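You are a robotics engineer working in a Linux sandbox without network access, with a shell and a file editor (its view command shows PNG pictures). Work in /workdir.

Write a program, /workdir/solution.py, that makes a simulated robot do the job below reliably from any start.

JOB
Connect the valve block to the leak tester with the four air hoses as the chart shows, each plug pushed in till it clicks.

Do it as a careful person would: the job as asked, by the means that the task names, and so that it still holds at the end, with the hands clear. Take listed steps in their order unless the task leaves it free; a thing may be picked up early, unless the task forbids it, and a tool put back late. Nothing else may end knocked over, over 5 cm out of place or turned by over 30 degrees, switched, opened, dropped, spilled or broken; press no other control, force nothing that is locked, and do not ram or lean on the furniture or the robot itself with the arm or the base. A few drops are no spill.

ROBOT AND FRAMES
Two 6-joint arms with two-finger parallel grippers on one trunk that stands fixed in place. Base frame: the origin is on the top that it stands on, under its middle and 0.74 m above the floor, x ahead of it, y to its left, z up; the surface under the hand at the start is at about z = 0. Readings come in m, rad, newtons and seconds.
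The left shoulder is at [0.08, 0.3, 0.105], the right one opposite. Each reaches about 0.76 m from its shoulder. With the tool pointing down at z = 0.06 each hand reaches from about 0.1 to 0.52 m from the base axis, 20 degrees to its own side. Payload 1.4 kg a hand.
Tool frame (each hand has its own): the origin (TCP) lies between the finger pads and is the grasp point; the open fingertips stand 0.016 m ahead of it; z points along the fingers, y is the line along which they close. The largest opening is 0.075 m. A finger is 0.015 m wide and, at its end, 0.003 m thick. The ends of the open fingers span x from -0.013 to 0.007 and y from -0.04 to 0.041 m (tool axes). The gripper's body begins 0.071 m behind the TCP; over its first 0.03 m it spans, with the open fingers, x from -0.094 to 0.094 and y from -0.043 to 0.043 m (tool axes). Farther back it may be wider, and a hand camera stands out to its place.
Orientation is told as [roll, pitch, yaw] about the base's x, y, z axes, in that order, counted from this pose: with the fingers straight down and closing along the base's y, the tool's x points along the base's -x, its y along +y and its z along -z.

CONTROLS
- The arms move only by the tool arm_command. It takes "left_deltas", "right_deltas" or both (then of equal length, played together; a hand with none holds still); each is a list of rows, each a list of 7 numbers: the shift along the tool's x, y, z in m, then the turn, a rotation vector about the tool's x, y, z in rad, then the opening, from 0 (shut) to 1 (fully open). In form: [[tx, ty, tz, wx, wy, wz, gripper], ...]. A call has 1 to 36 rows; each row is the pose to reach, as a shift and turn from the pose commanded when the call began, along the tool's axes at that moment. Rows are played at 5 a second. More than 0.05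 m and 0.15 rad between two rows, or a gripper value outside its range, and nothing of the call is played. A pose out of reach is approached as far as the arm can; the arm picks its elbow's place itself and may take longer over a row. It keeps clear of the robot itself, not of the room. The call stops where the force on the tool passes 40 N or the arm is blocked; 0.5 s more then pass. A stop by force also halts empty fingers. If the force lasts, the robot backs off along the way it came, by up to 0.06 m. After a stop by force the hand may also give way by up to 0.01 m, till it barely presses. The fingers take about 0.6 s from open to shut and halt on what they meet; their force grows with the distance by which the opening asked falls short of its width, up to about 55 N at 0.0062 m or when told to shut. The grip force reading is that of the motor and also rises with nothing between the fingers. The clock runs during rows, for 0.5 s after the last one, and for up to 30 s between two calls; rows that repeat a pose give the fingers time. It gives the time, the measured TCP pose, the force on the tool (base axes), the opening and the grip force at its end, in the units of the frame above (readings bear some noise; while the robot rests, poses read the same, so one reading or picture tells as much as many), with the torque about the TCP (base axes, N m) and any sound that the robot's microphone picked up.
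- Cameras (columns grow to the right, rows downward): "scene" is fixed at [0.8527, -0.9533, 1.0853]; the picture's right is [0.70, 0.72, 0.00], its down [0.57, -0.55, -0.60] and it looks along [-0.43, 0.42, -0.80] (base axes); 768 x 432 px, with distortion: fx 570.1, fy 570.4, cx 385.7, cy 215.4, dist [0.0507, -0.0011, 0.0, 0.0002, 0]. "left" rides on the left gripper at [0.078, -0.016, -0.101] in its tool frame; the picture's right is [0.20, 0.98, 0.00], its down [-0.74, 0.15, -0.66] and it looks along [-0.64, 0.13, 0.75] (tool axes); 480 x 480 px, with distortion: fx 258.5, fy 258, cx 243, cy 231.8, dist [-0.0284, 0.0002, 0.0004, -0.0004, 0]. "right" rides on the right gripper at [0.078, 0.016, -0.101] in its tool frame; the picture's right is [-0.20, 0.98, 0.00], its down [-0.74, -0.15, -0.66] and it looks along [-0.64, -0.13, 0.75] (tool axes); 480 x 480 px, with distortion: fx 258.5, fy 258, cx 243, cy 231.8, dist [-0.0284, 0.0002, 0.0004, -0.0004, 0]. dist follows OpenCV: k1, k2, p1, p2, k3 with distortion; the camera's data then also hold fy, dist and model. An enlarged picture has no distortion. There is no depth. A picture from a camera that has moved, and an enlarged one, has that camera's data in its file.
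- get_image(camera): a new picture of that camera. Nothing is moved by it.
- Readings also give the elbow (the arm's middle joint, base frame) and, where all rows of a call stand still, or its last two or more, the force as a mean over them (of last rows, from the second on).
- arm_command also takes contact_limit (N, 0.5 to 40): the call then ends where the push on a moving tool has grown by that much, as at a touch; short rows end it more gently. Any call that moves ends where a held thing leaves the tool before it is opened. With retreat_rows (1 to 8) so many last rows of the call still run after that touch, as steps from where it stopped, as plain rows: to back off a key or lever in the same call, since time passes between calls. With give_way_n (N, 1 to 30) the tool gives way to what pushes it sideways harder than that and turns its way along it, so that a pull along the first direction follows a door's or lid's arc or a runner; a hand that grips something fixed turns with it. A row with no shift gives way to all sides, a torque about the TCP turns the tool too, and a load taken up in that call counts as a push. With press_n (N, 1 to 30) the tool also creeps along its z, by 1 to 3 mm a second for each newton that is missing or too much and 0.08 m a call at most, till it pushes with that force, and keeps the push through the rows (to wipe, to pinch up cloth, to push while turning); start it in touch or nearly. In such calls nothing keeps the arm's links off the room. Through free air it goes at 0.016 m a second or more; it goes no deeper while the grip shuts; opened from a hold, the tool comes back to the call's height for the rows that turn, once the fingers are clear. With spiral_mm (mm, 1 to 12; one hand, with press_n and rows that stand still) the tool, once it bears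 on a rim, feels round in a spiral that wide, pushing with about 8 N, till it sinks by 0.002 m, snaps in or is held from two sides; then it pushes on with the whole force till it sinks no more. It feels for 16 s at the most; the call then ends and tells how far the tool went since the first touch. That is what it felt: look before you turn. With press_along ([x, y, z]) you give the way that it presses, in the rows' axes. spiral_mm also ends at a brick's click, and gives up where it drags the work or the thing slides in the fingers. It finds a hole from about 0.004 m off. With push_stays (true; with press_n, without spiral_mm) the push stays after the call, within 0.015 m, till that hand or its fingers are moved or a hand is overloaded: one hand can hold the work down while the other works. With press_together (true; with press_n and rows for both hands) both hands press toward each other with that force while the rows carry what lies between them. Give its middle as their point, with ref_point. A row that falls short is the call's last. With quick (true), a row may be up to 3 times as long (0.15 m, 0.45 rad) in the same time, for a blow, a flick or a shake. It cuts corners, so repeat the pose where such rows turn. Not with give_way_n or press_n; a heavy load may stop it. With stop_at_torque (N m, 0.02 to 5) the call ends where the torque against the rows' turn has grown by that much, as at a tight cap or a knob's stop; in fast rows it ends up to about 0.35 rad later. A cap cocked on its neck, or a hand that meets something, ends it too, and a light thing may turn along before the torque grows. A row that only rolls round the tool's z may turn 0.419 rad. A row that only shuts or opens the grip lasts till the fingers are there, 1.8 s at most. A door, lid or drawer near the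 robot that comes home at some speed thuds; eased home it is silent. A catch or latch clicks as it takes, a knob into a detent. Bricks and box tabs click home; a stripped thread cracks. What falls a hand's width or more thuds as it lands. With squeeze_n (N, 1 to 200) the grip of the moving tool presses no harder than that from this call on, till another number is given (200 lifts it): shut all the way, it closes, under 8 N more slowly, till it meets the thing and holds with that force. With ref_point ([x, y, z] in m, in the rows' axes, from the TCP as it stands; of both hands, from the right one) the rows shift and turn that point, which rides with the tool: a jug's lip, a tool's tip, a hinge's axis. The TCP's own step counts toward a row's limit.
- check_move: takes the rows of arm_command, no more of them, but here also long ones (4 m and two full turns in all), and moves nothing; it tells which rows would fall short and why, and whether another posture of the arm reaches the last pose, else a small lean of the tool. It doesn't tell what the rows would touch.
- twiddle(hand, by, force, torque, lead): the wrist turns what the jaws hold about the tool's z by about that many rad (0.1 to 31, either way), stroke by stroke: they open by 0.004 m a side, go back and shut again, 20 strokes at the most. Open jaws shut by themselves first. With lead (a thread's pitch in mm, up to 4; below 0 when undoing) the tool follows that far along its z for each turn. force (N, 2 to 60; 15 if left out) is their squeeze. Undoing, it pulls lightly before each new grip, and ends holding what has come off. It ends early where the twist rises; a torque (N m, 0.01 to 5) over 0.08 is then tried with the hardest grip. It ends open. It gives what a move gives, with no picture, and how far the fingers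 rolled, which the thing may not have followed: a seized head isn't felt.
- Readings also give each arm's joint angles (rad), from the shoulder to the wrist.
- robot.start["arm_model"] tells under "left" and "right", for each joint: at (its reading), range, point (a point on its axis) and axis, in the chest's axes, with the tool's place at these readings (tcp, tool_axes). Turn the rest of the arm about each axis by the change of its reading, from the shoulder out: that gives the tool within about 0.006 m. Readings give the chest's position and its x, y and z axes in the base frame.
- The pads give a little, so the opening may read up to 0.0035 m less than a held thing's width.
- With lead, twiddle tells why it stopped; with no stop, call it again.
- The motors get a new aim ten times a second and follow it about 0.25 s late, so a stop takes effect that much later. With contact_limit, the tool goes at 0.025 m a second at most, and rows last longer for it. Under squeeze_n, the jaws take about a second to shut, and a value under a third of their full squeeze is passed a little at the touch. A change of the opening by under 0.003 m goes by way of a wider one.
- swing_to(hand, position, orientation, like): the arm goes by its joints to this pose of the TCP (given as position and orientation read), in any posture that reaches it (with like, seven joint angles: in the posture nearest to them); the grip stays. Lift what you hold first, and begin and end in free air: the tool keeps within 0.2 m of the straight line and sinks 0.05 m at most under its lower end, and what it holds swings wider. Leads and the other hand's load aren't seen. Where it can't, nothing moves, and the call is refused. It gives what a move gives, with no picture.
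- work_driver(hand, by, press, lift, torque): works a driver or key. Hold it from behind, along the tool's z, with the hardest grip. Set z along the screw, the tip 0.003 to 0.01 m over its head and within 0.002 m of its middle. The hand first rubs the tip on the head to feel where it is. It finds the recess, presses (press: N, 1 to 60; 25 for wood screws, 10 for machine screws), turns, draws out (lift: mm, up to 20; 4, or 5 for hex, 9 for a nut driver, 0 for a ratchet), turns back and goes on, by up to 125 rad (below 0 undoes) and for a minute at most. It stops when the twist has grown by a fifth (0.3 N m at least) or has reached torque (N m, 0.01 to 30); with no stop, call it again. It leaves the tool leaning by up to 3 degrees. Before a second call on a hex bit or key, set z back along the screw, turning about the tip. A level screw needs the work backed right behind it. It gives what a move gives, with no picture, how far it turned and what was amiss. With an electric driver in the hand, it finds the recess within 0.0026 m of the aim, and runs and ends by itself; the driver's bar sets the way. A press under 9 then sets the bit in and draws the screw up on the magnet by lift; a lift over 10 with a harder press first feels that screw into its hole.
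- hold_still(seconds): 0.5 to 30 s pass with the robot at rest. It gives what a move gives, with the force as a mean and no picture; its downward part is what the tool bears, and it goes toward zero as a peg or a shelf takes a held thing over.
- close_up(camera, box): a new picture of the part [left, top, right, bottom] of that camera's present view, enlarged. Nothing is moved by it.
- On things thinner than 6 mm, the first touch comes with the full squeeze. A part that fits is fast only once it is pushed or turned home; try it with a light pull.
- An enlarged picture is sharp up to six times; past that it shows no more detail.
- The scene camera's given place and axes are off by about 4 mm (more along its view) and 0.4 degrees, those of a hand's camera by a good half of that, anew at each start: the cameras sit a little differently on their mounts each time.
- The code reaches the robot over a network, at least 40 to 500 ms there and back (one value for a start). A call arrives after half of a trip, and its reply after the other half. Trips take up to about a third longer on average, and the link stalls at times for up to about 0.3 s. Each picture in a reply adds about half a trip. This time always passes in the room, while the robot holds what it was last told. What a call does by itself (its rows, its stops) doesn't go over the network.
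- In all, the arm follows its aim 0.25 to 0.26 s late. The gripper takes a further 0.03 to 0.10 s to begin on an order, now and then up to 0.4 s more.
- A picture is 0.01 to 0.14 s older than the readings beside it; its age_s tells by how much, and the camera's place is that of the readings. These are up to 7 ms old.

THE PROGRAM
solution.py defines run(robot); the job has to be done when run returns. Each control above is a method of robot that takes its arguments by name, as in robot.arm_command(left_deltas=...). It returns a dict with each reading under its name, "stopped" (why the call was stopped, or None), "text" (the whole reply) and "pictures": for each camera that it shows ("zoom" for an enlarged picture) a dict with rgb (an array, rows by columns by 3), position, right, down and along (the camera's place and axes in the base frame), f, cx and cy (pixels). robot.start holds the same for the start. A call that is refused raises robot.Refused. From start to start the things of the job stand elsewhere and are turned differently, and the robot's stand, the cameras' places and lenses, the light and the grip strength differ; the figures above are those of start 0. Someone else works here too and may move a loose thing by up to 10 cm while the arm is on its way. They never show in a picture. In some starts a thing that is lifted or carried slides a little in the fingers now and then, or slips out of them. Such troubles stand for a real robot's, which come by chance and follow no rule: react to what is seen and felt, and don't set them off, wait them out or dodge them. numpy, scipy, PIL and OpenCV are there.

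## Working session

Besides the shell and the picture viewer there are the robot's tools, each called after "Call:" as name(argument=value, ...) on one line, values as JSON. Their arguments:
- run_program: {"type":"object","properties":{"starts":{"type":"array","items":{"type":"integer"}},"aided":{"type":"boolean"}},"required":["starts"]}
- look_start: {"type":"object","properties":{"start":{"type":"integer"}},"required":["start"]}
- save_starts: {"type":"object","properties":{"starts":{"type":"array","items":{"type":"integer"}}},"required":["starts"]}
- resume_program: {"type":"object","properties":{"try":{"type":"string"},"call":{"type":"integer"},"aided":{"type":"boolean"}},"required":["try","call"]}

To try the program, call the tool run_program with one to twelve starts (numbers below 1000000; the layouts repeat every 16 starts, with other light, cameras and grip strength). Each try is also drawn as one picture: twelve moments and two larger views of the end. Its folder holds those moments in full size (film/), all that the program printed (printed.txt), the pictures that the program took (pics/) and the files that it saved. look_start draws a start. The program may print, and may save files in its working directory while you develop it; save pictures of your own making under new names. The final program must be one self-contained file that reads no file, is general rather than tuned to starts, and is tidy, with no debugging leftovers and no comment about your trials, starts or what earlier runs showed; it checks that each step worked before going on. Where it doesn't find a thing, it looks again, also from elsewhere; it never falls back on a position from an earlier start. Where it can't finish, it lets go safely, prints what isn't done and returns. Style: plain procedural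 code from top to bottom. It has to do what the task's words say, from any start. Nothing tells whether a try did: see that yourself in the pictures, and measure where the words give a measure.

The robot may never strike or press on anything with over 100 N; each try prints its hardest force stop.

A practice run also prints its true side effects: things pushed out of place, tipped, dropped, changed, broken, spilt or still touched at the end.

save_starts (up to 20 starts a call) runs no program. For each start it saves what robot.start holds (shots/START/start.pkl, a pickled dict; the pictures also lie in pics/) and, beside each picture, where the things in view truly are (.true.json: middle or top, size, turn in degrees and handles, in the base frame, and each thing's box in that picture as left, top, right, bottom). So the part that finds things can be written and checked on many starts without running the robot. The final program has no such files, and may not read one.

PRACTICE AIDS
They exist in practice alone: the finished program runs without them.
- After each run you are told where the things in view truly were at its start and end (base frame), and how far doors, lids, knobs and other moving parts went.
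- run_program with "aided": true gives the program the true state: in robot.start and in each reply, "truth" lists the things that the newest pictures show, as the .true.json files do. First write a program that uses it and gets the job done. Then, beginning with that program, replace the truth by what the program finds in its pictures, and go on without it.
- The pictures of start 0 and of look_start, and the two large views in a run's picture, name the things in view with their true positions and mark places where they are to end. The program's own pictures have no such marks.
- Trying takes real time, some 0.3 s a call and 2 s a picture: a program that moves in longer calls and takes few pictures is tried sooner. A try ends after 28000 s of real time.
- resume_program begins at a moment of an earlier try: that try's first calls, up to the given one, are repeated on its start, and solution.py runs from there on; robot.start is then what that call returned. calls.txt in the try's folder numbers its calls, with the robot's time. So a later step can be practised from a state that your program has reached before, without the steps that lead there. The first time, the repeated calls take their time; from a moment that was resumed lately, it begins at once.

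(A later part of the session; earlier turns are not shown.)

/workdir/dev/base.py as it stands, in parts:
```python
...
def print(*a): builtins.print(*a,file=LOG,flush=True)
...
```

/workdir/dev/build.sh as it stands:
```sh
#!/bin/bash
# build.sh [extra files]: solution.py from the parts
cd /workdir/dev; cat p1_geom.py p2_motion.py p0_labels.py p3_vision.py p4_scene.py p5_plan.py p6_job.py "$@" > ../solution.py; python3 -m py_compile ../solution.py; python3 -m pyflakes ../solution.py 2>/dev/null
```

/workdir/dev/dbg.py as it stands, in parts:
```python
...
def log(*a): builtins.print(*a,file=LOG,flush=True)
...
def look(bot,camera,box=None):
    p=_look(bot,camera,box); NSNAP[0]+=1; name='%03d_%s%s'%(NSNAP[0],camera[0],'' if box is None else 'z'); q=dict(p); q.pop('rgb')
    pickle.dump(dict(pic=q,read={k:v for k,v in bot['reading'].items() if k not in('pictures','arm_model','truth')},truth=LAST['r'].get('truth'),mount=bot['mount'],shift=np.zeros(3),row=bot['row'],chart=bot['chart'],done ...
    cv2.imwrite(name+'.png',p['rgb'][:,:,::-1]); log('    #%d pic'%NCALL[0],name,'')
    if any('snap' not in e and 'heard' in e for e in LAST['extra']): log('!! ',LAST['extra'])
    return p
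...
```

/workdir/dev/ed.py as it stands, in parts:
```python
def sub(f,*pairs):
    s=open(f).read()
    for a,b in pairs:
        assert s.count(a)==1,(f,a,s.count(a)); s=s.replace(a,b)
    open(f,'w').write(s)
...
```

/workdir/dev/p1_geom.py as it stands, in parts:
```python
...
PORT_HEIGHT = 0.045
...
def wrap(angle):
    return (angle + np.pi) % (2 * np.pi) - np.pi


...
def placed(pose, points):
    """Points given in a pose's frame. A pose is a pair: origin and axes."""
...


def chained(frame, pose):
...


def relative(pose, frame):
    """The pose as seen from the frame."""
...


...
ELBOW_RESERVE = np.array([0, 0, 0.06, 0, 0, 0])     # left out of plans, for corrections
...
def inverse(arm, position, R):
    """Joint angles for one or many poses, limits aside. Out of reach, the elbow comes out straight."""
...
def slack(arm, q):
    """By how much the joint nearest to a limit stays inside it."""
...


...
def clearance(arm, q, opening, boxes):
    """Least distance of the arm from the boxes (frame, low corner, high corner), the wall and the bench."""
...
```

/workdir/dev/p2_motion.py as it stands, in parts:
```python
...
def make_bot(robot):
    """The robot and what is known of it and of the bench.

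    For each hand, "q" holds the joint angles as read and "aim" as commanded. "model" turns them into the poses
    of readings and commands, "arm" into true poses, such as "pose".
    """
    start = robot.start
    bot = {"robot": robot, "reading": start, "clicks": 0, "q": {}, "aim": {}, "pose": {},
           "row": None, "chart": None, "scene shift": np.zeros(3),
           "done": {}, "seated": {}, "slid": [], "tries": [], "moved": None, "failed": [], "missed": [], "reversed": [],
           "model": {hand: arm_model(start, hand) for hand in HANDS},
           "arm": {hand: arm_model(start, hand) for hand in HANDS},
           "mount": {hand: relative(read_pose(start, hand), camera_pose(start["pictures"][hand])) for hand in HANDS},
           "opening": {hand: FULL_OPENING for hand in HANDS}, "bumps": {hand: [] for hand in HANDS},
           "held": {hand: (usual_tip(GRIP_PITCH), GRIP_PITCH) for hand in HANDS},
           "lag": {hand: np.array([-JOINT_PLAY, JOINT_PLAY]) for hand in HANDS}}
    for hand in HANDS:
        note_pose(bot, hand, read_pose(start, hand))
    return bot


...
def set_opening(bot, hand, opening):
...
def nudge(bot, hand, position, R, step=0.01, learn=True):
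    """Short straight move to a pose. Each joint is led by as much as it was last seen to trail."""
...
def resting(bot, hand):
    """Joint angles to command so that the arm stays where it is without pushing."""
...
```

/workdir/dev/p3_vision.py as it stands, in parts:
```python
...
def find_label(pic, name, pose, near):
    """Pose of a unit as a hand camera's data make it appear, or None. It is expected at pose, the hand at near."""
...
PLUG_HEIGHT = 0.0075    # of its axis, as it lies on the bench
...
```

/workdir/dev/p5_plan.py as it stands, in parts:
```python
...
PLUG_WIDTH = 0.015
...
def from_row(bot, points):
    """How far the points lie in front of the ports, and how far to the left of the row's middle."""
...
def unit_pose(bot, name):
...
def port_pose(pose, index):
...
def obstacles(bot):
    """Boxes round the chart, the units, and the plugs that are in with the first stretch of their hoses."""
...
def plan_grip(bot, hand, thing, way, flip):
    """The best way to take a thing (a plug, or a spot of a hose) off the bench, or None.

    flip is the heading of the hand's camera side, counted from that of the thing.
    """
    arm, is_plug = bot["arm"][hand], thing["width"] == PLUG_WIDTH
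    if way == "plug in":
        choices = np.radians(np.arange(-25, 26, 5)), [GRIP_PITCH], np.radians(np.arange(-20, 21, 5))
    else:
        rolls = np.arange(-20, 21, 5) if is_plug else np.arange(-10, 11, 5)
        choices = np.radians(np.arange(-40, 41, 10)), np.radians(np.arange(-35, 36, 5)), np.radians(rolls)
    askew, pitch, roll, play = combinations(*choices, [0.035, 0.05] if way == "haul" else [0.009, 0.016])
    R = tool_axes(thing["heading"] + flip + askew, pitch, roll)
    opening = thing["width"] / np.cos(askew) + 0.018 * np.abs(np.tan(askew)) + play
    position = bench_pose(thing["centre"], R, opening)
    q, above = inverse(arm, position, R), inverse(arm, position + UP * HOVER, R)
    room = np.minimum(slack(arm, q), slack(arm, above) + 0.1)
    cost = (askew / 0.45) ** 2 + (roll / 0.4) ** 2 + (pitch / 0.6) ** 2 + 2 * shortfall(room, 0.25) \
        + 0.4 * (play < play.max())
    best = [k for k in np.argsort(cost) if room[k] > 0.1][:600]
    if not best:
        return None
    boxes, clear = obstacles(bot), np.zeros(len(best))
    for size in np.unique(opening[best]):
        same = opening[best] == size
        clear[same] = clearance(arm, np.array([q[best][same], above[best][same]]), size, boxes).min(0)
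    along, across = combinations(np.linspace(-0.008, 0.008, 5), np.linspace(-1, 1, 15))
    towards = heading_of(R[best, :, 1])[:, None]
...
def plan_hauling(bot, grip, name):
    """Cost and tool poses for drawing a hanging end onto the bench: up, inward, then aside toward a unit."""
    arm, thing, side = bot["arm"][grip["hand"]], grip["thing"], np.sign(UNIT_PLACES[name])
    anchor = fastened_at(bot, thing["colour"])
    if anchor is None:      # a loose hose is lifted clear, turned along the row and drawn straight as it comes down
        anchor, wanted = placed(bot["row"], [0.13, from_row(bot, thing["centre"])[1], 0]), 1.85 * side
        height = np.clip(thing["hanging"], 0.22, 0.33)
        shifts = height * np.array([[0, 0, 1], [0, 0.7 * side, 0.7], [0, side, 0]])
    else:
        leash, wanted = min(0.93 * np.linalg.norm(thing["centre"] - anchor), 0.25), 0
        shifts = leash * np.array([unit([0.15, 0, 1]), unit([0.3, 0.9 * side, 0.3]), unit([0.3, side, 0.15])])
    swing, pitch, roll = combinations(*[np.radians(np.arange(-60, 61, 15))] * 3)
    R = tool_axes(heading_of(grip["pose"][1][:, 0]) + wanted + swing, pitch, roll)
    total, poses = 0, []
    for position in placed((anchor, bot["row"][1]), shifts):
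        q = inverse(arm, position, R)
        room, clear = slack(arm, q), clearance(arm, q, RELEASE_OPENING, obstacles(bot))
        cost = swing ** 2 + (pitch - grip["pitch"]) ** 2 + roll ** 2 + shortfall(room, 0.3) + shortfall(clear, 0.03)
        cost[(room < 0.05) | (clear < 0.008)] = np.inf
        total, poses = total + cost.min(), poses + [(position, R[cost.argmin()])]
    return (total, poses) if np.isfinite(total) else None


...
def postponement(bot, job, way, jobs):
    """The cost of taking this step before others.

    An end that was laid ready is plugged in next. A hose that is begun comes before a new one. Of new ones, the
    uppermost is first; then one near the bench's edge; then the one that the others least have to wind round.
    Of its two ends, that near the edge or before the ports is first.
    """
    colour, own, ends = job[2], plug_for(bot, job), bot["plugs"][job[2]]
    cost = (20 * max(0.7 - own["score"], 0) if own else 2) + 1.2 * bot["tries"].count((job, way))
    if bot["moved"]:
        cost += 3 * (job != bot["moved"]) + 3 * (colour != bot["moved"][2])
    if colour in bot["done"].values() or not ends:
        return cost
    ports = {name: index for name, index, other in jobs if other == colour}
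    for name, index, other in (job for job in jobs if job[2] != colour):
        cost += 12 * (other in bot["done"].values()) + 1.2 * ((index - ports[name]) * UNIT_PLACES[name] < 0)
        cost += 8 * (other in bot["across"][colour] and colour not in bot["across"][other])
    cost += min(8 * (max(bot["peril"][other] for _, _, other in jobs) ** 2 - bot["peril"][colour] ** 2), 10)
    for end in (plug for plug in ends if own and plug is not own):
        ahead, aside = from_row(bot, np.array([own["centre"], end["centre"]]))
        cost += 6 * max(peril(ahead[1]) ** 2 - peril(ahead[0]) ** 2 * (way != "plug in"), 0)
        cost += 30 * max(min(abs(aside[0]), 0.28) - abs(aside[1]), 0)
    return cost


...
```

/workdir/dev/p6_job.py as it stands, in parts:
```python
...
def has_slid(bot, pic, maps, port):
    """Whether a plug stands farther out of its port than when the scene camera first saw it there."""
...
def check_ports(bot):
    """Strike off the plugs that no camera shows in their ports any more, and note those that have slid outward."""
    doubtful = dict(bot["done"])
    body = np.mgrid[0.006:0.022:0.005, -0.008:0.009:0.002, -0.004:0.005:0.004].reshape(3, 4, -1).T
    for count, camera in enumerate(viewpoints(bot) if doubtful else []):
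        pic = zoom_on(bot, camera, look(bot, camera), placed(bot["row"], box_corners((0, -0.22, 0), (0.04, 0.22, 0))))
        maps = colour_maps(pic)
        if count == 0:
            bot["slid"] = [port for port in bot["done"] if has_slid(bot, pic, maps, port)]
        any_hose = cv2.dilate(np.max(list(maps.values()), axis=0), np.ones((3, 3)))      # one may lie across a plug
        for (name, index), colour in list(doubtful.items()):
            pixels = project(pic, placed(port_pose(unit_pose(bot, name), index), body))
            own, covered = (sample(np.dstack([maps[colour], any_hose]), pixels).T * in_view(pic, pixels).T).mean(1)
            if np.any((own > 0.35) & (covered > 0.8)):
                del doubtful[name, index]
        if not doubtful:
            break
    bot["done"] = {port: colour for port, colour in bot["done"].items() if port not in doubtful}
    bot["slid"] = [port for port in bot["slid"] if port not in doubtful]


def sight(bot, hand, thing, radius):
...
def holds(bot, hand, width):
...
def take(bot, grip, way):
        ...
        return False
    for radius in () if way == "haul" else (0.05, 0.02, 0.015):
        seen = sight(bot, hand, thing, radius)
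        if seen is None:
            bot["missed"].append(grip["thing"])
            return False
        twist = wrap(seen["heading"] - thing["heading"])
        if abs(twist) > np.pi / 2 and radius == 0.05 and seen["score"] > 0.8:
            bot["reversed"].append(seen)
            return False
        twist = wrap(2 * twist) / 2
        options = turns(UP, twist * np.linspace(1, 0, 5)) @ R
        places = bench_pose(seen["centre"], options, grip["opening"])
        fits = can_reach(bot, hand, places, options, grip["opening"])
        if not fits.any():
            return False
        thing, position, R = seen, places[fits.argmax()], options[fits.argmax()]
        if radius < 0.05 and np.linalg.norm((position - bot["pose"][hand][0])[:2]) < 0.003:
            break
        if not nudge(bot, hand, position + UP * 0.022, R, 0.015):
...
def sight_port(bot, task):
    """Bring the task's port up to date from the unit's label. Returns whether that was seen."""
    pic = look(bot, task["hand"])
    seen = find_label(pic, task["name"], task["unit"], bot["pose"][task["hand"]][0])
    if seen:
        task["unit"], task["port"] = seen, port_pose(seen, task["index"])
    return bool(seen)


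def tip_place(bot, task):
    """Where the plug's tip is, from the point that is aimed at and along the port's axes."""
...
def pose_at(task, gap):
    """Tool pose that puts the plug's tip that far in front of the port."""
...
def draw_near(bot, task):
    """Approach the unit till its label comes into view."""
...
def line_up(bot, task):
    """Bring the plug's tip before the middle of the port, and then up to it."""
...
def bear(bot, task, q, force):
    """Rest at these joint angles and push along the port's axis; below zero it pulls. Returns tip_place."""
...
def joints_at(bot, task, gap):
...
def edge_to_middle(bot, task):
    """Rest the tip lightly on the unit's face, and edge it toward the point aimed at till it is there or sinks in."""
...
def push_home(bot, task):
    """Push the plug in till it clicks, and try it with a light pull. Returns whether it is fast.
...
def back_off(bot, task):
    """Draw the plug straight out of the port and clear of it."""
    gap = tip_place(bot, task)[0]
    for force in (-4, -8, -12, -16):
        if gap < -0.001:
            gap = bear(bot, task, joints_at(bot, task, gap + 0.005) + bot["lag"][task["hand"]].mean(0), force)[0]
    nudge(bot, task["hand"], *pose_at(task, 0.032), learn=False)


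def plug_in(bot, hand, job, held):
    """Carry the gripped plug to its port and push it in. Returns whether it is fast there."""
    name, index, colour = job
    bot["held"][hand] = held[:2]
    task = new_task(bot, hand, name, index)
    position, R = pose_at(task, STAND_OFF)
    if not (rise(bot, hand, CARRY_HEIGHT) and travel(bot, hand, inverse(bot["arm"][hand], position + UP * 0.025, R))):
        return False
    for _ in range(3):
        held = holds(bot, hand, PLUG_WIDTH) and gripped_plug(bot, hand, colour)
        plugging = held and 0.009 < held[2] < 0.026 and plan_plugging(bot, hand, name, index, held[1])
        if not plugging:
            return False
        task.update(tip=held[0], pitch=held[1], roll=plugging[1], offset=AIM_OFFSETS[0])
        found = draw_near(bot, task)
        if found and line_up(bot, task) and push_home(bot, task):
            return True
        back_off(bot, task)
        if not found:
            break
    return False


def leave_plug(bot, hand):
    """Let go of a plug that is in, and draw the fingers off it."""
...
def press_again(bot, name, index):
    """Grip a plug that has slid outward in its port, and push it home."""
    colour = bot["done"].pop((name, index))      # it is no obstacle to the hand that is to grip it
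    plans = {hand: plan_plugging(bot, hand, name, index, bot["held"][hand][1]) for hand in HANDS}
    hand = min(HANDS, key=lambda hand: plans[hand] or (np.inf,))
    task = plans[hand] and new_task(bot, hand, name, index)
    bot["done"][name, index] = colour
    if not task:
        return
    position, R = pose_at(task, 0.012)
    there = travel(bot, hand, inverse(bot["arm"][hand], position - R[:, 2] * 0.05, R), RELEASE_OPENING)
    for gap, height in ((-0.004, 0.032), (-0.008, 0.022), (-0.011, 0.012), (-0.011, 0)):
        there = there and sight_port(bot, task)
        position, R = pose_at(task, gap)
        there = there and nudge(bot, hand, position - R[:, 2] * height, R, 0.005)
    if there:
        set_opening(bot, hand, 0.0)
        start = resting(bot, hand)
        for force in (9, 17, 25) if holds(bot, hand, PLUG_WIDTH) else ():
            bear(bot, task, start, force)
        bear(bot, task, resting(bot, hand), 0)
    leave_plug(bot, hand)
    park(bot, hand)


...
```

```bash
cd /workdir/dev; for r in $(ls ../runs | grep -E "^0(2[5-9]|3[0-7])_"); do n=${r##*start}; if [ $((n%16)) = 3 ]; then ./st.sh $r | cut -c1-120; fi; done; cat top.py; sed -n 1,200p p1_geom.py | sed -n '/^def slack/,$p'
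```

```text
== 025_start67
 1 v4 g in r c0.17 (500,-476,274) b00 [269 3 0]>-10 g P OK t=88 =60
 2 t2 g plug l c0.01 (457,136,105) b00 [105 0 0]>272,80,120,0,0 g OK t=123 =80
 3 t2 g in r c0.06 (274,75,131) b00 [131 3 5]>12 g P OK t=180 =124
 4 v1 b in r c2.21 (340,-495,272) b00 [262 3 20]>-10 g nolabel P OK t=244 =171
 5 t3 b in l c0.01 (330,30,105) b00 [105 3 0]>-37 g P OK t=304 =218
 6 v2 r in r c0.01 (435,-549,241) b00 [242 3 -0]>-12 g P OK t=359 =263
 7 t1 r plug l c0.07 (438,16,99) b00 [99 -5 5]>312,35,120,-5,0 g OK t=395 =285
 8 t1 r in r c0.16 (315,27,126) b00 [121 3 5]>7 g P OK t=451 =329
 9 v3 y in r c1.86 (489,-626,281) b00 [256 3 -10]>-12 g P OK t=516 =376
10 t4 y in r c2.27 (455,-67,114) b00 [99 3 15]>20 g P OK t=573 =422
== 030_start83
 1 v4 g in r c0.13 (507,-480,272) b00 [267 3 0]>-10 g P OK t=80 =56
 2 t2 g plug l c0.27 (460,135,107) b00 [107 0 0]>281,64,140,0,0 g OK t=114 =78
 3 t2 g in r c0.26 (287,63,143) b00 [133 3 5]>12 g P OK t=169 =121
 4 t3 b in l c0.01 (338,106,88) b00 [88 3 0]>-37 g g P OK t=234 =174
 5 v1 b in r c1.00 (302,-623,248) b00 [228 3 10]>-12 g P OK t=284 =215
 6 v2 r in r c0.48 (434,-566,264) b00 [254 3 5]>-12 g P OK t=337 =261
 7 t1 r plug l c0.11 (434,35,94) b00 [94 -5 0]>280,33,120,-5,0 g OK t=370 =282
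 8 t1 r in r c0.02 (286,33,122) b00 [122 3 0]>7 g P OK t=425 =329
 9 v3 y plug r c0.72 (511,-621,286) b00 [107 -25 10]>399,-620,40,-25,18 g OK t=466 =351
10 v3 y in r c0.22 (418,-628,257) b00 [247 3 -0]>-12 g P OK t=517 =394
11 t4 y plug l c0.63 (459,-68,111) b00 [112 -25 5]>378,66,120,-25,0 g OK t=550 =415
12 t4 y plug l c0.40 (422,-74,131) b00 [131 -20 0]>339,21,140,-20,0 g OK t=581 =436
13 t4 y hose l c0.53 (434,-96,135) b04 [135 -25 0]>371,-7,140,-25,0 g OK t=616 =460
14 t4 y plug l c0.21 (405,-39,124) b00 [124 -15 0]>339,20,140,-15,0 g OK t=647 =481
15 t4 y hose l c0.53 (438,-84,133) b04 [133 -25 0]>371,-7,140,-25,0 g OK t=681 =504
16 t4 y in l c0.81 (385,-13,117) b00 [108 3 15]>-32 g P OK t=754 =563
== 035_start131
 1 v4 g in r c0.15 (504,-466,272) b00 [267 3 -5]>-7 g P OK t=79 =61
 2 t2 g plug l c0.07 (464,161,101) b00 [101 0 0]>276,79,120,0,0 g OK t=111 =81
 3 t2 g in r c0.19 (275,81,131) b00 [131 3 5]>14 g P OK t=159 =123
 4 v2 r in r c0.21 (432,-551,264) b00 [254 3 0]>-12 g P OK t=206 =164
 5 t4 y in l c0.95 (372,-21,114) b00 [104 3 10]>-27 g P OK t=260 =214
 6 v3 y in r c0.91 (466,-613,270) b00 [250 3 -10]>-12 g P OK t=309 =258
 7 t1 r plug l c0.03 (433,63,103) b00 [103 -5 0]>276,50,120,-5,0 g OK t=340 =281
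 8 t1 r in r c1.96 (311,10,135) b00 [145 3 5]>10 g P OK t=384 =323
 9 t3 b in l c0.01 (332,128,94) b00 [94 3 0]>-35 g g P OK t=448 =384
10 v1 b in r c1.20 (368,-514,279) b00 [259 3 10]>-12 g P OK t=499 =432
== 037_start163
 1 v4 g in r c0.09 (508,-463,272) b00 [267 3 0]>-7 g P OK t=79 =59
 2 t2 g plug l c0.19 (477,158,103) b00 [103 -5 0]>285,84,120,-5,0 g OK t=110 =81
 3 t2 g in r c0.31 (290,88,128) b00 [123 3 5]>14 g P OK t=159 =124
 4 v2 r in r c0.19 (436,-549,264) b00 [254 3 0]>-12 g P OK t=210 =169
 5 t4 y in l c1.04 (380,-16,115) b00 [106 3 10]>-29 g P OK t=264 =218
 6 v3 y in r c1.85 (502,-606,281) b00 [256 3 -10]>-12 g P OK t=318 =266
 7 t1 r plug l c0.04 (432,45,115) b00 [116 -5 0]>284,54,120,-5,0 g OK t=348 =289
 8 t1 r in r c0.10 (288,62,119) b00 [125 3 5]>12 g P OK t=397 =335
 9 t3 b in l c0.01 (340,132,90) b00 [90 3 0]>-37 g g g P OK t=464 =394
10 v1 b in r c1.48 (383,-498,283) b00 [263 3 15]>-12 g P OK t=512 =437
from lib import *
import re
run=sys.argv[1]; which=[int(a) for a in sys.argv[2:]]
S=[]; pics=[]
for l in open('../runs/%s/log.txt'%run):
    m=re.match(r'\s+#(\d+) pic (\S+_sz?) ',l)
    if m: pics.append(m.group(2))
    if l.startswith('plan_step (('): S.append((pics[-3:],l))
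    if l.startswith('final'): S.append((pics[-3:],''))
ims=[]
X,Y=np.meshgrid(np.arange(0.27,0.72,0.0018),np.arange(-0.78,0.25,0.0018),indexing='ij'); G=np.stack([X,Y,0*X+0.005],-1)
for n,(names,l) in enumerate(S,1):
    if which and n not in which: continue
    im=None
    for nm in names:
        d=load('../runs/%s/%s'%(run,nm)); p=dict(d['pic']); p['position']=p['position']+d['shift']; uv=project(p,G); v=sample(p['rgb'],uv); m=in_view(p,uv)
        if im is None: im=v
        im[m]=v[m]
    im=(255*(im[:,:,::-1]/np.percentile(im,97)).clip(0,1)**0.8).astype(np.uint8).copy()
    px=lambda x,y:(int((y/1000+0.78)/0.0018),int((x/1000-0.27)/0.0018))
    m=re.search(r"\(\('(\w+)', (\d), '(\w+)'\), '([\w ]+)'\), '(\w+)'.*?\[(\S+), (\S+)\] ",l)
    if m:
        a=px(float(m.group(6)),float(m.group(7))); cv2.circle(im,a,10,(255,0,255),1)
        t=re.search(r'-> \[(\S+), (\S+),',l)
        if t: cv2.arrowedLine(im,a,px(float(t.group(1)),float(t.group(2))),(255,0,255),1,tipLength=0.05)
        cv2.putText(im,'%d %s%d %s %s %s'%(n,m.group(1)[0],int(m.group(2))+1,m.group(3),m.group(4),m.group(5)),(4,244),0,0.5,(255,255,255),1)
    ims.append(im)
while len(ims)%3: ims.append(0*ims[0])
cv2.imwrite('../view/a.png',np.vstack([np.hstack(ims[k:k+3]) for k in range(0,len(ims),3)]))
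def slack(arm, q):
    """By how much the joint nearest to a limit stays inside it."""
    return np.minimum(q - arm["low"], arm["high"] - q).min(-1)


def fingertip_drop(R, opening):
    """How far the lowest corner of the fingers' ends lies below the TCP."""
    return np.maximum(-0.006 * R[..., 2, 0], 0.004 * R[..., 2, 0]) + (opening / 2 + 0.002) * np.abs(R[..., 2, 1]) \
        - 0.016 * R[..., 2, 2]


def arm_spheres(arm, q, opening):
    """Centres and radii of spheres that cover the arm."""
    tcp, tool, points, axes = forward(arm, q)
    half, hand = opening / 2, [arm["camera"] + [0.019], [0.04, 0, -0.118, 0.018], [-0.044, 0, -0.13, 0.035]]
    for side in (-1, 1):
        hand += [[0.001, side * half, 0.011, 0.005], [-0.001, side * (half + 0.002), -0.005, 0.007],
                 [-0.002, side * (half + 0.005), -0.02, 0.008], [-0.028, side * (half + 0.005), -0.024, 0.008]]
        hand += [[x, side * (half + 0.019), z, 0.011] for x, z in
                 ((-0.004, -0.042), (-0.004, -0.062), (-0.045, -0.05), (-0.085, -0.065))]
        hand += [[x, side * 0.03, -0.088, 0.016] for x in (-0.008, -0.045, -0.08)]
    hand = np.array(hand)
    shoulder, elbow, pitch_joint, yaw_joint = (points[..., k:k + 1, :] for k in (1, 2, 3, 4))
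    centres = [tcp[..., None, :] + hand[:, :3] @ np.swapaxes(tool, -1, -2),
               shoulder + (elbow - shoulder) * np.linspace(0.3, 1, 8)[:, None],
               elbow + (pitch_joint - elbow) * np.linspace(0.15, 1, 7)[:, None],
               yaw_joint + axes[..., 4:5, :] * np.array([[-0.04], [0.0], [0.04]])]
    return np.concatenate(centres, -2), np.r_[hand[:, 3], [0.06] * 8, [0.05] * 7, [0.04] * 3]


def clearance(arm, q, opening, boxes):
    """Least distance of the arm from the boxes (frame, low corner, high corner), the wall and the bench."""
    centres, radii = arm_spheres(arm, q, opening)
    least = np.min((centres[..., 2] - radii)[..., radii > 0.0075], axis=-1)      # the fingertips may touch the bench
    least = np.minimum(least, np.min(centres[..., 0] - radii, axis=-1) + ROOM_BEHIND)
    for frame, low, high in boxes:
        local = (centres - frame[0]) @ frame[1]
        outside = np.maximum(np.maximum(low - local, local - high), 0)
```

```bash
cd /workdir/dev; grep -l "plan_step\|plan_grip" t*.py base.py | tr '\n' ' '; f=$(grep -l "plan_step\|plan_grip" t*.py | sort -V | tail -1); echo $f; cat $f; ls *.py | grep -v "^t[0-9]\|^fix\|^e[0-9]" | tr '\n' ' '; cat ed.py
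```

```text
t23.py t25.py t29.py t30.py t31.py t32.py t36.py t41.py t42.py t45.py t48.py t49.py t50.py t58.py t62.py t64.py top.py tr.py tr.py
import sys,glob,pickle,re,numpy as np
run=sys.argv[1]; y=float(sys.argv[2])/1000; last=None
step={}; n=0
for l in open('../runs/%s/log.txt'%run):
    if l.startswith('plan_step (('): n+=1
    m=re.match(r'\s+#(\d+) pic (\S+)',l)
    if m: step[m.group(2)]=(n,m.group(1))
for f in sorted(glob.glob('../runs/%s/[0-9]*.pkl'%run)):
    d=pickle.load(open(f,'rb')); nm=f.split('/')[-1][:-4]
    for t in d['truth'] or []:
        c=np.array(t['centre'])
        if t['name'].endswith('plug') and abs(c[1]-y)<0.004 and c[0]<0.336 and c[2]>0.04:
            if last is None or abs(c[0]-last)>0.0015: print(nm,step.get(nm),t['name'][0],c,d['read']['clock']); last=c[0]
base.py cal0.py cal1.py cal2.py dbg.py ed.py film.py ins.py kin.py lab.py lab_emb.py lib.py mklabels.py mkres.py mont.py old_p1.py old_p2.py p0_labels.py p1_geom.py p2_motion.py p3_vision.py p4_scene.py p5_plan.py p6_job.py plug.py res.py top.py tr.py x.py x1.py x2.py x3.py x4.py def sub(f,*pairs):
    s=open(f).read()
    for a,b in pairs:
        assert s.count(a)==1,(f,a,s.count(a)); s=s.replace(a,b)
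    open(f,'w').write(s)
def cut(f,a,b,new):
    s=open(f).read(); i=s.index(a); j=s.index(b,i) if b else len(s); open(f,'w').write(s[:i]+new+s[j:])
```

```bash
cd /workdir/dev; cat t50.py | head -50; echo ------; cat t49.py | head -40; ls /workdir/shots | head -3; ls /workdir/shots/100
```

```text
from t30 import *
import subprocess
# replan every move step of the runs, with the history of that run; print old and new
for run in sys.argv[1:]:
    run,*only=run.split(':'); steps=[]; cam=None
    for l in open('../runs/%s/log.txt'%run):
        l=l.replace("'","")
        if l.startswith('survey'): cam=l.split()[1]
        m=re.match(r'plan_step \(\(\((\w+), (\d), (\w+)\), ([\w ]+)\), (\w+), cost (\S+) op \S+ \w+ \[(\S+), (\S+)\] (\S+) deg (\S+) b(\S+), R\(h,p,r\)=\[(\S+), (\S+), (\S+)\], (.*)',l)
        if m: steps.append(dict(g=m.groups(),cam=cam,ok=None))
        if l.startswith('do_step') and steps: steps[-1]['ok']='True' in l
    tries=[];moved=None
    for n,s_ in enumerate(steps,1):
        g=s_['g']; job=(g[0],int(g[1]),g[2])
        if s_['cam']=='scene' and (str(n) in only if only else g[3]!='plug in'):
            bot=at_step(run,n); bot.update(tries=list(tries),moved=moved); t=time.time(); r=replan(bot)
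            lay=[float(x) for x in re.findall(r'-?[\d.]+',g[14].replace('->',''))]
            old='%s%d %s %s %s (%s,%s,%d) b%s'%(g[0][0],int(g[1])+1,g[2][0],g[3][-4:],g[4][0],g[6][:-2],g[7][:-2],float(g[8])%360,g[10][2:])
            if len(lay)>3: old+='>(%.0f,%.0f,%.0f)'%(lay[0],lay[1],(lay[3]-180*(abs(wrap(np.radians(float(g[11])-float(g[8]))))>np.pi/2))%360)
            if r:
                th=r[2]['thing']; new='%s%d %s %s %s b%02d'%(r[0][0][0],r[0][1]+1,r[0][2][0],r[1][-4:],r[2]['hand'][0],th['behind']*100)
                if r[0]!=job: new+=' (%.0f,%.0f,%.0f)'%(*th['centre'][:2]*1000,np.degrees(th['heading'])%360)
                if r[1]!='plug in': new+='>(%.0f,%.0f,%.0f)'%(*r[3][-1][0][:2]*1000,(pose_s(r[3][-1][1])[0]-np.degrees(r[2]['flip']))%360)
            else: new=None
            print(run[-2:],n,old,'|',new,'%.0fs'%(time.time()-t),flush=True)
        tries.append((job,g[3]))
        if s_['ok']: moved=None if g[3]=='plug in' else job
------
from lib import *
import re
# for moves of a fastened hose: before, laid, predicted, as found by the hand's camera in the next step
s=pickle.load(open('../shots/0/start.pkl','rb'))
class R: start=s
for run in sorted(glob.glob('../runs/01[5-9]_*')+glob.glob('../runs/02*')):
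    if not os.path.exists(run+'/log.txt'): continue
    steps=[];pic=None
    for l in open(run+'/log.txt'):
        l=l.replace("'","")
        m=re.match(r'\s+#(\d+) pic (\S+_sz?) ',l)
        if m: pic=m.group(2)
        m=re.match(r'plan_step \(\(\((\w+), (\d), (\w+)\), ([\w ]+)\), (\w+), cost (\S+) op \S+ \w+ \[(\S+), (\S+)\] (\S+) deg (\S+) b(\S+), R\(h,p,r\)=\[(\S+), (\S+), (\S+)\], (.*)',l)
        if m: steps.append(dict(g=m.groups(),pic=pic,seen=None,ok=None))
        m=re.match(r'  sight \w+ \[(\S+), (\S+)\] (\S+) deg',l)
        if m and steps and steps[-1]['seen'] is None: steps[-1]['seen']=[float(x) for x in m.groups()]
        if l.startswith('do_step') and steps: steps[-1]['ok']='True' in l
    for a,b in zip(steps,steps[1:]):
        g=a['g']
        if g[3]=='plug in' or not a['ok'] or b['g'][:3]!=g[:3] or float(b['g'][10])>0 or not b['seen']: continue
        d=pickle.load(open('%s/%s.pkl'%(run,a['pic']),'rb'))
        if g[2] not in d['done'].values(): continue
        lay=[float(x) for x in re.findall(r'-?[\d.]+',g[14].replace('->',''))]
        flip=180*(abs(wrap(np.radians(float(g[11])-float(g[8]))))>np.pi/2); h=(lay[3]-flip)%360
        bot=dict(row=d['row'],done=d['done']); c=np.array([[lay[0]/1000,lay[1]/1000,0.0075]])+level(np.radians(h))*float(g[10])
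        rest,nat,_=settled(bot,g[2],c,np.radians([h])); ch=(c-fastened_at(bot,g[2]))[0,:2]
        print(run[8:].replace('_start',':'),g[0][0]+g[1],g[3][5:],'b'+g[10],g[4][0],'from (%s,%s,%d)'%(g[6][:-2],g[7][:-2],float(g[8])%360),'laid (%.0f,%.0f,%d) len %.2f'%(*c[0,:2]*1000,h,np.linalg.norm(ch)),'pred (%.0f,%.0f,%d)'%(*rest[0,:2]*1000,np.degrees(nat[0])%360),'is (%.0f,%.0f,%d)'%(*b['seen'][:2],b['seen'][2]%360),b['g'][3],b['ok'])
0
1
10
pics
start.pkl
```

```bash
cd /workdir/dev; cat t30.py; nproc
```

```text
from lib import *
# replan offline at a step of a run: t30.py run picname(s) ; uses saved scene pictures
import re,lib
s=pickle.load(open('../shots/0/start.pkl','rb'))
class R: start=s
JOBS=[('tester',0,'red'),('tester',1,'green'),('tester',2,'blue'),('tester',3,'yellow'),('valve',0,'blue'),('valve',1,'red'),('valve',2,'yellow'),('valve',3,'green')]
def pose_s(R): return np.degrees(Rotation.from_matrix(R@TOOL_DOWN).as_euler('ZXY'))[[0,2,1]].__add__([180,0,0]).round().tolist()
def at_step(run,N):
    pics=[]; n=0
    for l in open('../runs/%s/log.txt'%run):
        m=re.match(r'\s+#(\d+) pic (\S+_sz?) ',l)
        if m: pics.append(m.group(2))
        if l.startswith(('plan_step ((','final')):
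            n+=1
            if n==N: break
    ds=[load('../runs/%s/%s'%(run,p)) for p in pics[-3:]]; bot=make_bot(R); d=ds[0]; bot.update(row=d['row'],chart=d['chart'],done=dict(d['done']))
    for h in HANDS: bot['arm'][h]['at']=d.get('at',{h:UPRIGHT})[h]
    it=iter([dict(x['pic'],position=x['pic']['position']+x['shift']) for x in ds]); lib.look=lambda *a:next(it); survey(bot,'scene'); return bot
def replan(bot):
    lib.viewpoints=lambda b:['scene']; keep=lib.survey; lib.survey=lambda *a:None
    r=next_step(bot,[j for j in JOBS if j[:2] not in bot['done']]); lib.survey=keep; return r
def show(r): print(r and (r[:2],r[2]['hand'],'%.2f'%r[2]['cost'],mm(r[2]['thing']['centre'][:2]),round(np.degrees(r[2]['thing']['heading'])),pose_s(r[2]['pose'][1]),np.degrees(r[3]).round() if r[1]=='plug in' else [(mm(p[0]),pose_s(p[1])) for p in r[3]]))
if __name__=='__main__':
  for a in sys.argv[1:]:
    run,N,*drop=a.split(':'); bot=at_step(run,int(N))
    for k in drop: bot['done'].pop(('tester',int(k)-1))
    t=time.time(); show(replan(bot)); print('   %.1fs'%(time.time()-t))
2
```

```bash
cd /workdir/dev; python3 - <<'P'
import re,glob
import numpy as np
for pat in ('03[5-7]','040'):
  rows=[]
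  for f in sorted(glob.glob(f'/workdir/runs/{pat}_*/log.txt')):
    sags=[];first=True;g=None
    for l in open(f):
        if l.startswith('plan_step'): sags=[];first=True;g=None
        m=re.match(r'  touch_bench True dz \[\S+ \S+ (\S+)\]',l)
        if m: sags.append(float(m.group(1)))
        m=re.match(r'  grip_on_bench True \S+ dz \[\S+ \S+ (\S+)\]',l)
        if m and g is None: g=float(m.group(1))
        m=re.match(r'  gripped_plug tip .* pitch (\S+) ahead (\S+)',l)
        if m and first: first=False; rows.append((sags[0] if sags else g,len(sags),float(m.group(2)),float(m.group(1))))
  rows=np.array(rows)
  for lo,hi in ((-20,-3),(-3,0),(0,3),(3,5),(5,7),(7,20)):
    r=rows[(rows[:,0]>=lo)&(rows[:,0]<hi)]
    if len(r): print(pat,lo,hi,len(r),'retouched',(r[:,1]>1).sum(),'ahead %.1f sd %.1f range %.1f %.1f'%(r[:,2].mean(),r[:,2].std(),r[:,2].min(),r[:,2].max()))
P
./st.sh $(cd ../runs; ls -d 040_*) | grep "==\|FAIL\|!\|{\|haul\|CRASH\|^-" | cut -c1-150
```

```text
03[5-7] -20 -3 114 retouched 0 ahead 15.9 sd 3.0 range 8.5 24.5
03[5-7] -3 0 89 retouched 0 ahead 17.5 sd 2.5 range 13.1 24.6
03[5-7] 0 3 66 retouched 0 ahead 18.9 sd 2.4 range 13.9 25.9
03[5-7] 3 5 8 retouched 0 ahead 21.3 sd 4.0 range 15.8 27.7
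03[5-7] 5 7 7 retouched 0 ahead 21.9 sd 2.4 range 19.2 25.7
03[5-7] 7 20 5 retouched 0 ahead 23.6 sd 2.2 range 20.9 26.9
040 -20 -3 37 retouched 0 ahead 15.1 sd 2.2 range 11.2 19.2
040 -3 0 23 retouched 0 ahead 17.8 sd 2.3 range 12.1 22.8
040 0 3 18 retouched 0 ahead 18.1 sd 1.6 range 14.9 21.2
040 3 5 10 retouched 0 ahead 19.8 sd 2.2 range 17.1 25.2
040 5 7 4 retouched 4 ahead 20.4 sd 1.2 range 19.1 22.0
040 7 20 3 retouched 3 ahead 18.0 sd 2.1 range 15.9 20.9
== 040_start173
12 t3 b in l c0.24 (364,17,119) b00 [115 3 5]>-35 g g nolabel nolabel P! nolabel nolabel noplug {stopped in row 7 (left hand): the arm wa} travel! FAI
14 t3 b in r c0.87 (508,-270,86) b00 [86 3 0]>14 nosight FAIL t=780 =520
22 t3 b hose r c0.52 (461,-145,117) b18 [118 0 10]>424,-147,120,0,18 nosight FAIL t=1389 =830
24 t3 b hose r c0.56 (464,-147,120) b18 [110 0 10]>424,-147,120,0,18 nosight FAIL t=1552 =899
== 040_start174
== 040_start175
== 040_start176
== 040_start177
== 040_start178
== 040_start179
12 v1 b plug r c4.00 (330,-505,274) b00 [254 10 20]>388,-569,240,10,0 {stopped in row 1 (right hand): the held } g!0.0033 FAIL t=605 =459
13 v1 b plug r c4.50 (326,-507,86) b00 [246 10 20]>399,-554,100,24,36 FAIL t=915 =627
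== 040_start180
== 040_start181
== 040_start182
== 040_start183
== 040_start184
```

```bash
cd /workdir/dev; mkdir -p old/c16; cp p?_*.py old/c16/; cat > fix19.py <<'P'
from ed import *
sub('p6_job.py',
('''    pic = look(bot, task["hand"])
    seen = find_label(pic, task["name"], task["unit"], bot["pose"][task["hand"]][0])
    if seen:
        task["unit"], task["port"] = seen, port_pose(seen, task["index"])
    return bool(seen)
''','''    pic, tool = look(bot, task["hand"]), bot["pose"][task["hand"]]
    seen = find_label(pic, task["name"], task["unit"], tool[0])
    if not seen and "from tool" in task:      # the plug may hold the hand still while its reading moves
        seen = find_label(pic, task["name"], chained(tool, task["from tool"]), tool[0])
    if seen:
        task.update({"unit": seen, "port": port_pose(seen, task["index"]), "from tool": relative(seen, tool)})
    return bool(seen)
'''),
('''    """Draw the plug straight out of the port and clear of it."""
''','''    """Draw the plug straight out of the port and clear of it. Returns whether it came out."""
'''),
('''    nudge(bot, task["hand"], *pose_at(task, 0.032), learn=False)
''','''    if gap < -0.008:
        bear(bot, task, resting(bot, task["hand"]), 0)
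        return False
    nudge(bot, task["hand"], *pose_at(task, 0.032), learn=False)
    return True
'''),
('''        found = draw_near(bot, task)
        if found and line_up(bot, task) and push_home(bot, task):
            return True
        back_off(bot, task)
        if not found:
            break
    return False
''','''        if not draw_near(bot, task):
            nudge(bot, hand, *pose_at(task, 0.032), learn=False)
            return False
        if line_up(bot, task) and push_home(bot, task):
            bot["stuck"].discard(job)
            return True
        bot["stuck"].add(job)      # it may be, till a look shows its port empty
        if not back_off(bot, task):
            leave_plug(bot, hand)
            return False
    return False
'''),
('''    """Strike off the plugs that no camera shows in their ports any more, and note those that have slid outward."""
    doubtful = dict(bot["done"])
''','''    """Strike off the plugs that no camera shows in their ports any more, and note those that are not all the way in."""
    stuck = {job[:2]: job[2] for job in bot["stuck"]}
    bot["done"].update(stuck)
    doubtful = dict(bot["done"])
'''),
('''if has_slid(bot, pic, maps, port)]''','''if port in stuck or has_slid(bot, pic, maps, port)]'''),
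('''        if not doubtful:
            break
''','''        if all(port in stuck for port in doubtful):
            break
'''),
('''    bot["slid"] = [port for port in bot["slid"] if port not in doubtful]
''','''    bot["slid"] = [port for port in bot["slid"] if port not in doubtful]
    bot["stuck"] = {job for job in bot["stuck"] if job[:2] not in doubtful}
'''),
('''    """Grip a plug that has slid outward in its port, and push it home."""''','''    """Grip a plug that is in its port but not all the way, and push it home."""'''),
('''        start = resting(bot, hand)
        for force in (9, 17, 25) if holds(bot, hand, PLUG_WIDTH) else ():
            bear(bot, task, start, force)
        bear(bot, task, resting(bot, hand), 0)
''','''        start, clicks = resting(bot, hand), bot["clicks"]
        for force in (9, 17, 25) if holds(bot, hand, PLUG_WIDTH) else ():
            bear(bot, task, start, force)
        bear(bot, task, resting(bot, hand), 0)
        if bot["clicks"] > clicks:
            bot["stuck"].discard((name, index, colour))
'''),
('''            bot["reversed"].append(seen)
''','''            bot["reversed"].append(dict(seen, centre=thing["centre"]))
'''),
('''    q = inverse(arm, position, R)
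    return (slack(arm, q + ELBOW_RESERVE / 2) > 0.02) & (clearance(arm, q, opening, obstacles(bot)) > -0.003)
''','''    q, truly = inverse(arm, position, R), inverse(arm, position - bot["hand error"], R)
    return (slack(arm, q + ELBOW_RESERVE / 2) > 0.02) & (clearance(arm, truly, opening, obstacles(bot)) > -0.003)
'''),
('''        twist = wrap(2 * twist) / 2
''','''        twist, error = wrap(2 * twist) / 2, seen["centre"] - grip["thing"]["centre"]
        bot["hand error"] = error * (np.linalg.norm(error) < 0.025)      # farther off, it is the thing that has moved
'''),
)
sub('p2_motion.py',
('''           "row": None, "chart": None, "scene shift": np.zeros(3),
           "done": {}, "seated": {}, "slid": [], "tries": [], "moved": None, "failed": [], "missed": [], "reversed": [],
''','''           "row": None, "chart": None, "scene shift": np.zeros(3), "hand error": np.zeros(3),
           "done": {}, "seated": {}, "slid": [], "stuck": set(),
           "tries": [], "moved": None, "failed": [], "missed": [], "reversed": [],
'''))
sub('p5_plan.py',
('''rolls = np.arange(-20, 21, 5) if is_plug''','''rolls = np.arange(-30, 31, 5) if is_plug'''),
('''if room[k] > 0.1][:600]''','''if room[k] > 0.1][:2500 if is_plug else 600]'''),
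('''    uppermost is first; then one near the bench's edge; then the one that the others least have to wind round.
    Of its two ends, that near the edge or before the ports is first.
''','''    uppermost is first, or one whose plug would be hemmed in; then one near the bench's edge; then the one that the
    others least have to wind round. Of its two ends, that near the edge or before the ports is first.
'''),
('''        cost += 8 * (other in bot["across"][colour] and colour not in bot["across"][other])
''','''        cost += 8 * (other in bot["across"][colour] and colour not in bot["across"][other])
        below = placed(port_pose(unit_pose(bot, name), ports[name]), [0.03, 0, PLUG_HEIGHT - PORT_HEIGHT])
        cost += 7 * any(np.linalg.norm(plug["centre"] - below) < 0.072 for plug in bot["plugs"][other])
'''))
P
python3 fix19.py; grep -n "^def relative" -A4 p1_geom.py; grep -n "^def chained" -A4 p1_geom.py; python3 t30.py 040_start179:12 040_start179:13 040_start179:1 040_start179:4 040_start179:5 040_start180:1 040_start180:4 037_start165:11
```

```text
82:def relative(pose, frame):
83-    """The pose as seen from the frame."""
84-    return frame[1].T @ (pose[0] - frame[0]), frame[1].T @ pose[1]
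85-
86-
78:def chained(frame, pose):
79-    return placed(frame, pose[0]), frame[1] @ pose[1]
80-
81-
82-def relative(pose, frame):
((('valve', 0, 'blue'), 'move plug'), 'right', '2.89', [329.3, -499.2], 274, [94.0, -15.0, -25.0], [([404.7, -543.8, 71.0], [60.0, -15.0, 0.0]), ([404.7, -543.8, 21.0], [60.0, -15.0, 0.0])])
   1.4s
None
   2.2s
((('valve', 3, 'green'), 'plug in'), 'right', '0.15', [493.1, -476.7], 272, [267.0, 3.0, -5.0], np.float64(-10.0))
   0.0s
((('tester', 3, 'yellow'), 'plug in'), 'left', '0.59', [365.2, -27.0], 105, [100.0, 3.0, 10.0], np.float64(-28.0))
   0.0s
((('tester', 3, 'yellow'), 'move plug'), 'left', '0.07', [361.7, -40.4], 116, [116.0, -5.0, 5.0], [([363.5, 24.3, 70.5], [100.0, -5.0, 0.0]), ([363.5, 24.3, 20.5], [100.0, -5.0, 0.0])])
   1.9s
((('valve', 1, 'red'), 'move plug'), 'right', '2.53', [577.8, -647.5], 272, [92.0, -30.0, 30.0], [([395.1, -628.7, 70.9], [60.0, -30.0, 0.0]), ([395.1, -628.7, 20.9], [60.0, -30.0, 0.0])])
   1.7s
((('tester', 1, 'green'), 'move plug'), 'left', '1.33', [507.1, -95.3], 103, [103.0, -35.0, 10.0], [([269.0, 30.8, 70.5], [140.0, -35.0, 0.0]), ([269.0, 30.8, 20.5], [140.0, -35.0, 0.0])])
   1.2s
((('valve', 0, 'blue'), 'move plug'), 'right', '2.50', [349.0, -512.2], 274, [114.0, 10.0, 0.0], [([420.0, -548.0, 70.5], [60.0, 10.0, 0.0]), ([420.0, -548.0, 20.5], [60.0, 10.0, 0.0])])
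   1.3s
```

```bash
cd /workdir/dev; cat > fix20.py <<'P'
from ed import *
sub('p6_job.py',
('''            bot["stuck"].discard(job)
            return True
        bot["stuck"].add(job)      # it may be, till a look shows its port empty
        if not back_off(bot, task):
            leave_plug(bot, hand)
            return False
''','''            bot["unlatched"].pop((name, index), None)
            return True
        bot["unlatched"][name, index] = colour
        if not back_off(bot, task):
            return True
'''),
('''push it in. Returns whether it is fast there."""''','''push it in. Returns whether it is in, latched or stuck."""'''),
('''    """Strike off the plugs that no camera shows in their ports any more, and note those that are not all the way in."""
    stuck = {job[:2]: job[2] for job in bot["stuck"]}
    bot["done"].update(stuck)
''','''    """Strike off the plugs that no camera shows in their ports, and note those that are not all the way in.

    One look is also had at a port where a plug did not latch, since it may have slipped from the fingers there.
    """
    expected = set(bot["done"])
    bot["done"].update(bot["unlatched"])
'''),
('''            bot["slid"] = [port for port in bot["done"] if port in stuck or has_slid(bot, pic, maps, port)]''',
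 '''            bot["slid"] = [port for port in bot["done"] if port in bot["unlatched"] or has_slid(bot, pic, maps, port)]'''),
('''        if all(port in stuck for port in doubtful):''','''        if expected.isdisjoint(doubtful):'''),
('''    bot["done"] = {port: colour for port, colour in bot["done"].items() if port not in doubtful}
''','''    for known in ("done", "unlatched", "seated"):
        bot[known] = {port: value for port, value in bot[known].items() if port not in doubtful}
'''),
('''    bot["stuck"] = {job for job in bot["stuck"] if job[:2] not in doubtful}
''',''),
('''            bot["stuck"].discard((name, index, colour))''','''            bot["unlatched"].pop((name, index), None)'''),
)
sub('p2_motion.py',('"stuck": set(),','"unlatched": {},'))
sub('p5_plan.py',
('''        rolls = np.arange(-30, 31, 5) if is_plug else np.arange(-10, 11, 5)
        choices = np.radians(np.arange(-40, 41, 10)), np.radians(np.arange(-35, 36, 5)), np.radians(rolls)
''','''        most_roll = 20 + 10 * (from_row(bot, thing["centre"])[0] < 0.06) if is_plug else 10
        choices = [np.radians(np.arange(-most, most + 1, step)) for most, step in ((40, 10), (35, 5), (most_roll, 5))]
'''))
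P
python3 fix20.py; cat > x5.py <<'P'
MAXSTEPS=3
NPH=[0]
_ph=push_home; _bo=back_off
def push_home(bot,task):
    NPH[0]+=1
    if NPH[0]>2: return _ph(bot,task)
    edge_to_middle(bot,task)
    for force in (3,5,7):
        if tip_place(bot,task)[0]>-0.009: bear(bot,task,joints_at(bot,task,-0.011)+task['lead'],force)
    bear(bot,task,resting(bot,task['hand']),0)
    if NPH[0]==2: set_opening(bot,task['hand'],0.024); leave_plug(bot,task['hand'])
    return False
def back_off(bot,task):
    if NPH[0]==1: return False
    if NPH[0]==2: return True
    return _bo(bot,task)
P
./build.sh dbg.py x5.py; sed -n '/^def check_ports/,/^def sight(/p;/^def back_off/,/^def put_back/p' p6_job.py
```

```text
def check_ports(bot):
    """Strike off the plugs that no camera shows in their ports, and note those that are not all the way in.

    One look is also had at a port where a plug did not latch, since it may have slipped from the fingers there.
    """
    expected = set(bot["done"])
    bot["done"].update(bot["unlatched"])
    doubtful = dict(bot["done"])
    body = np.mgrid[0.006:0.022:0.005, -0.008:0.009:0.002, -0.004:0.005:0.004].reshape(3, 4, -1).T
    for count, camera in enumerate(viewpoints(bot) if doubtful else []):
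        pic = zoom_on(bot, camera, look(bot, camera), placed(bot["row"], box_corners((0, -0.22, 0), (0.04, 0.22, 0))))
        maps = colour_maps(pic)
        if count == 0:
            bot["slid"] = [port for port in bot["done"] if port in bot["unlatched"] or has_slid(bot, pic, maps, port)]
        any_hose = cv2.dilate(np.max(list(maps.values()), axis=0), np.ones((3, 3)))      # one may lie across a plug
        for (name, index), colour in list(doubtful.items()):
            pixels = project(pic, placed(port_pose(unit_pose(bot, name), index), body))
            own, covered = (sample(np.dstack([maps[colour], any_hose]), pixels).T * in_view(pic, pixels).T).mean(1)
            if np.any((own > 0.35) & (covered > 0.8)):
                del doubtful[name, index]
        if expected.isdisjoint(doubtful):
            break
    for known in ("done", "unlatched", "seated"):
        bot[known] = {port: value for port, value in bot[known].items() if port not in doubtful}
    bot["slid"] = [port for port in bot["slid"] if port not in doubtful]


def sight(bot, hand, thing, radius):
def back_off(bot, task):
    """Draw the plug straight out of the port and clear of it. Returns whether it came out."""
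    gap = tip_place(bot, task)[0]
    for force in (-4, -8, -12, -16):
        if gap < -0.001:
            gap = bear(bot, task, joints_at(bot, task, gap + 0.005) + bot["lag"][task["hand"]].mean(0), force)[0]
    if gap < -0.008:
        bear(bot, task, resting(bot, task["hand"]), 0)
        return False
    nudge(bot, task["hand"], *pose_at(task, 0.032), learn=False)
    return True


def plug_in(bot, hand, job, held):
    """Carry the gripped plug to its port and push it in. Returns whether it is in, latched or stuck."""
    name, index, colour = job
    bot["held"][hand] = held[:2]
    task = new_task(bot, hand, name, index)
    position, R = pose_at(task, STAND_OFF)
    if not (rise(bot, hand, CARRY_HEIGHT) and travel(bot, hand, inverse(bot["arm"][hand], position + UP * 0.025, R))):
        return False
    for _ in range(3):
        held = holds(bot, hand, PLUG_WIDTH) and gripped_plug(bot, hand, colour)
        plugging = held and 0.009 < held[2] < 0.026 and plan_plugging(bot, hand, name, index, held[1])
        if not plugging:
            return False
        task.update(tip=held[0], pitch=held[1], roll=plugging[1], offset=AIM_OFFSETS[0])
        if not draw_near(bot, task):
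            nudge(bot, hand, *pose_at(task, 0.032), learn=False)
            return False
        if line_up(bot, task) and push_home(bot, task):
            bot["unlatched"].pop((name, index), None)
            return True
        bot["unlatched"][name, index] = colour
        if not back_off(bot, task):
            return True
    return False


def leave_plug(bot, hand):
    """Let go of a plug that is in, and draw the fingers off it."""
    set_opening(bot, hand, RELEASE_OPENING)
    position, R = bot["pose"][hand]
    nudge(bot, hand, position - R[:, 2] * 0.025 + UP * 0.015 + bot["row"][1] @ AHEAD * 0.015, R, learn=False)


def press_again(bot, name, index):
    """Grip a plug that is in its port but not all the way, and push it home."""
    colour = bot["done"].pop((name, index))      # it is no obstacle to the hand that is to grip it
    plans = {hand: plan_plugging(bot, hand, name, index, bot["held"][hand][1]) for hand in HANDS}
    hand = min(HANDS, key=lambda hand: plans[hand] or (np.inf,))
    task = plans[hand] and new_task(bot, hand, name, index)
    bot["done"][name, index] = colour
    if not task:
        return
    position, R = pose_at(task, 0.012)
    there = travel(bot, hand, inverse(bot["arm"][hand], position - R[:, 2] * 0.05, R), RELEASE_OPENING)
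    for gap, height in ((-0.004, 0.032), (-0.008, 0.022), (-0.011, 0.012), (-0.011, 0)):
        there = there and sight_port(bot, task)
        position, R = pose_at(task, gap)
        there = there and nudge(bot, hand, position - R[:, 2] * height, R, 0.005)
    if there:
        set_opening(bot, hand, 0.0)
        start, clicks = resting(bot, hand), bot["clicks"]
        for force in (9, 17, 25) if holds(bot, hand, PLUG_WIDTH) else ():
            bear(bot, task, start, force)
        bear(bot, task, resting(bot, hand), 0)
        if bot["clicks"] > clicks:
            bot["unlatched"].pop((name, index), None)
    leave_plug(bot, hand)
    park(bot, hand)


def put_back(bot, grip, job):
```

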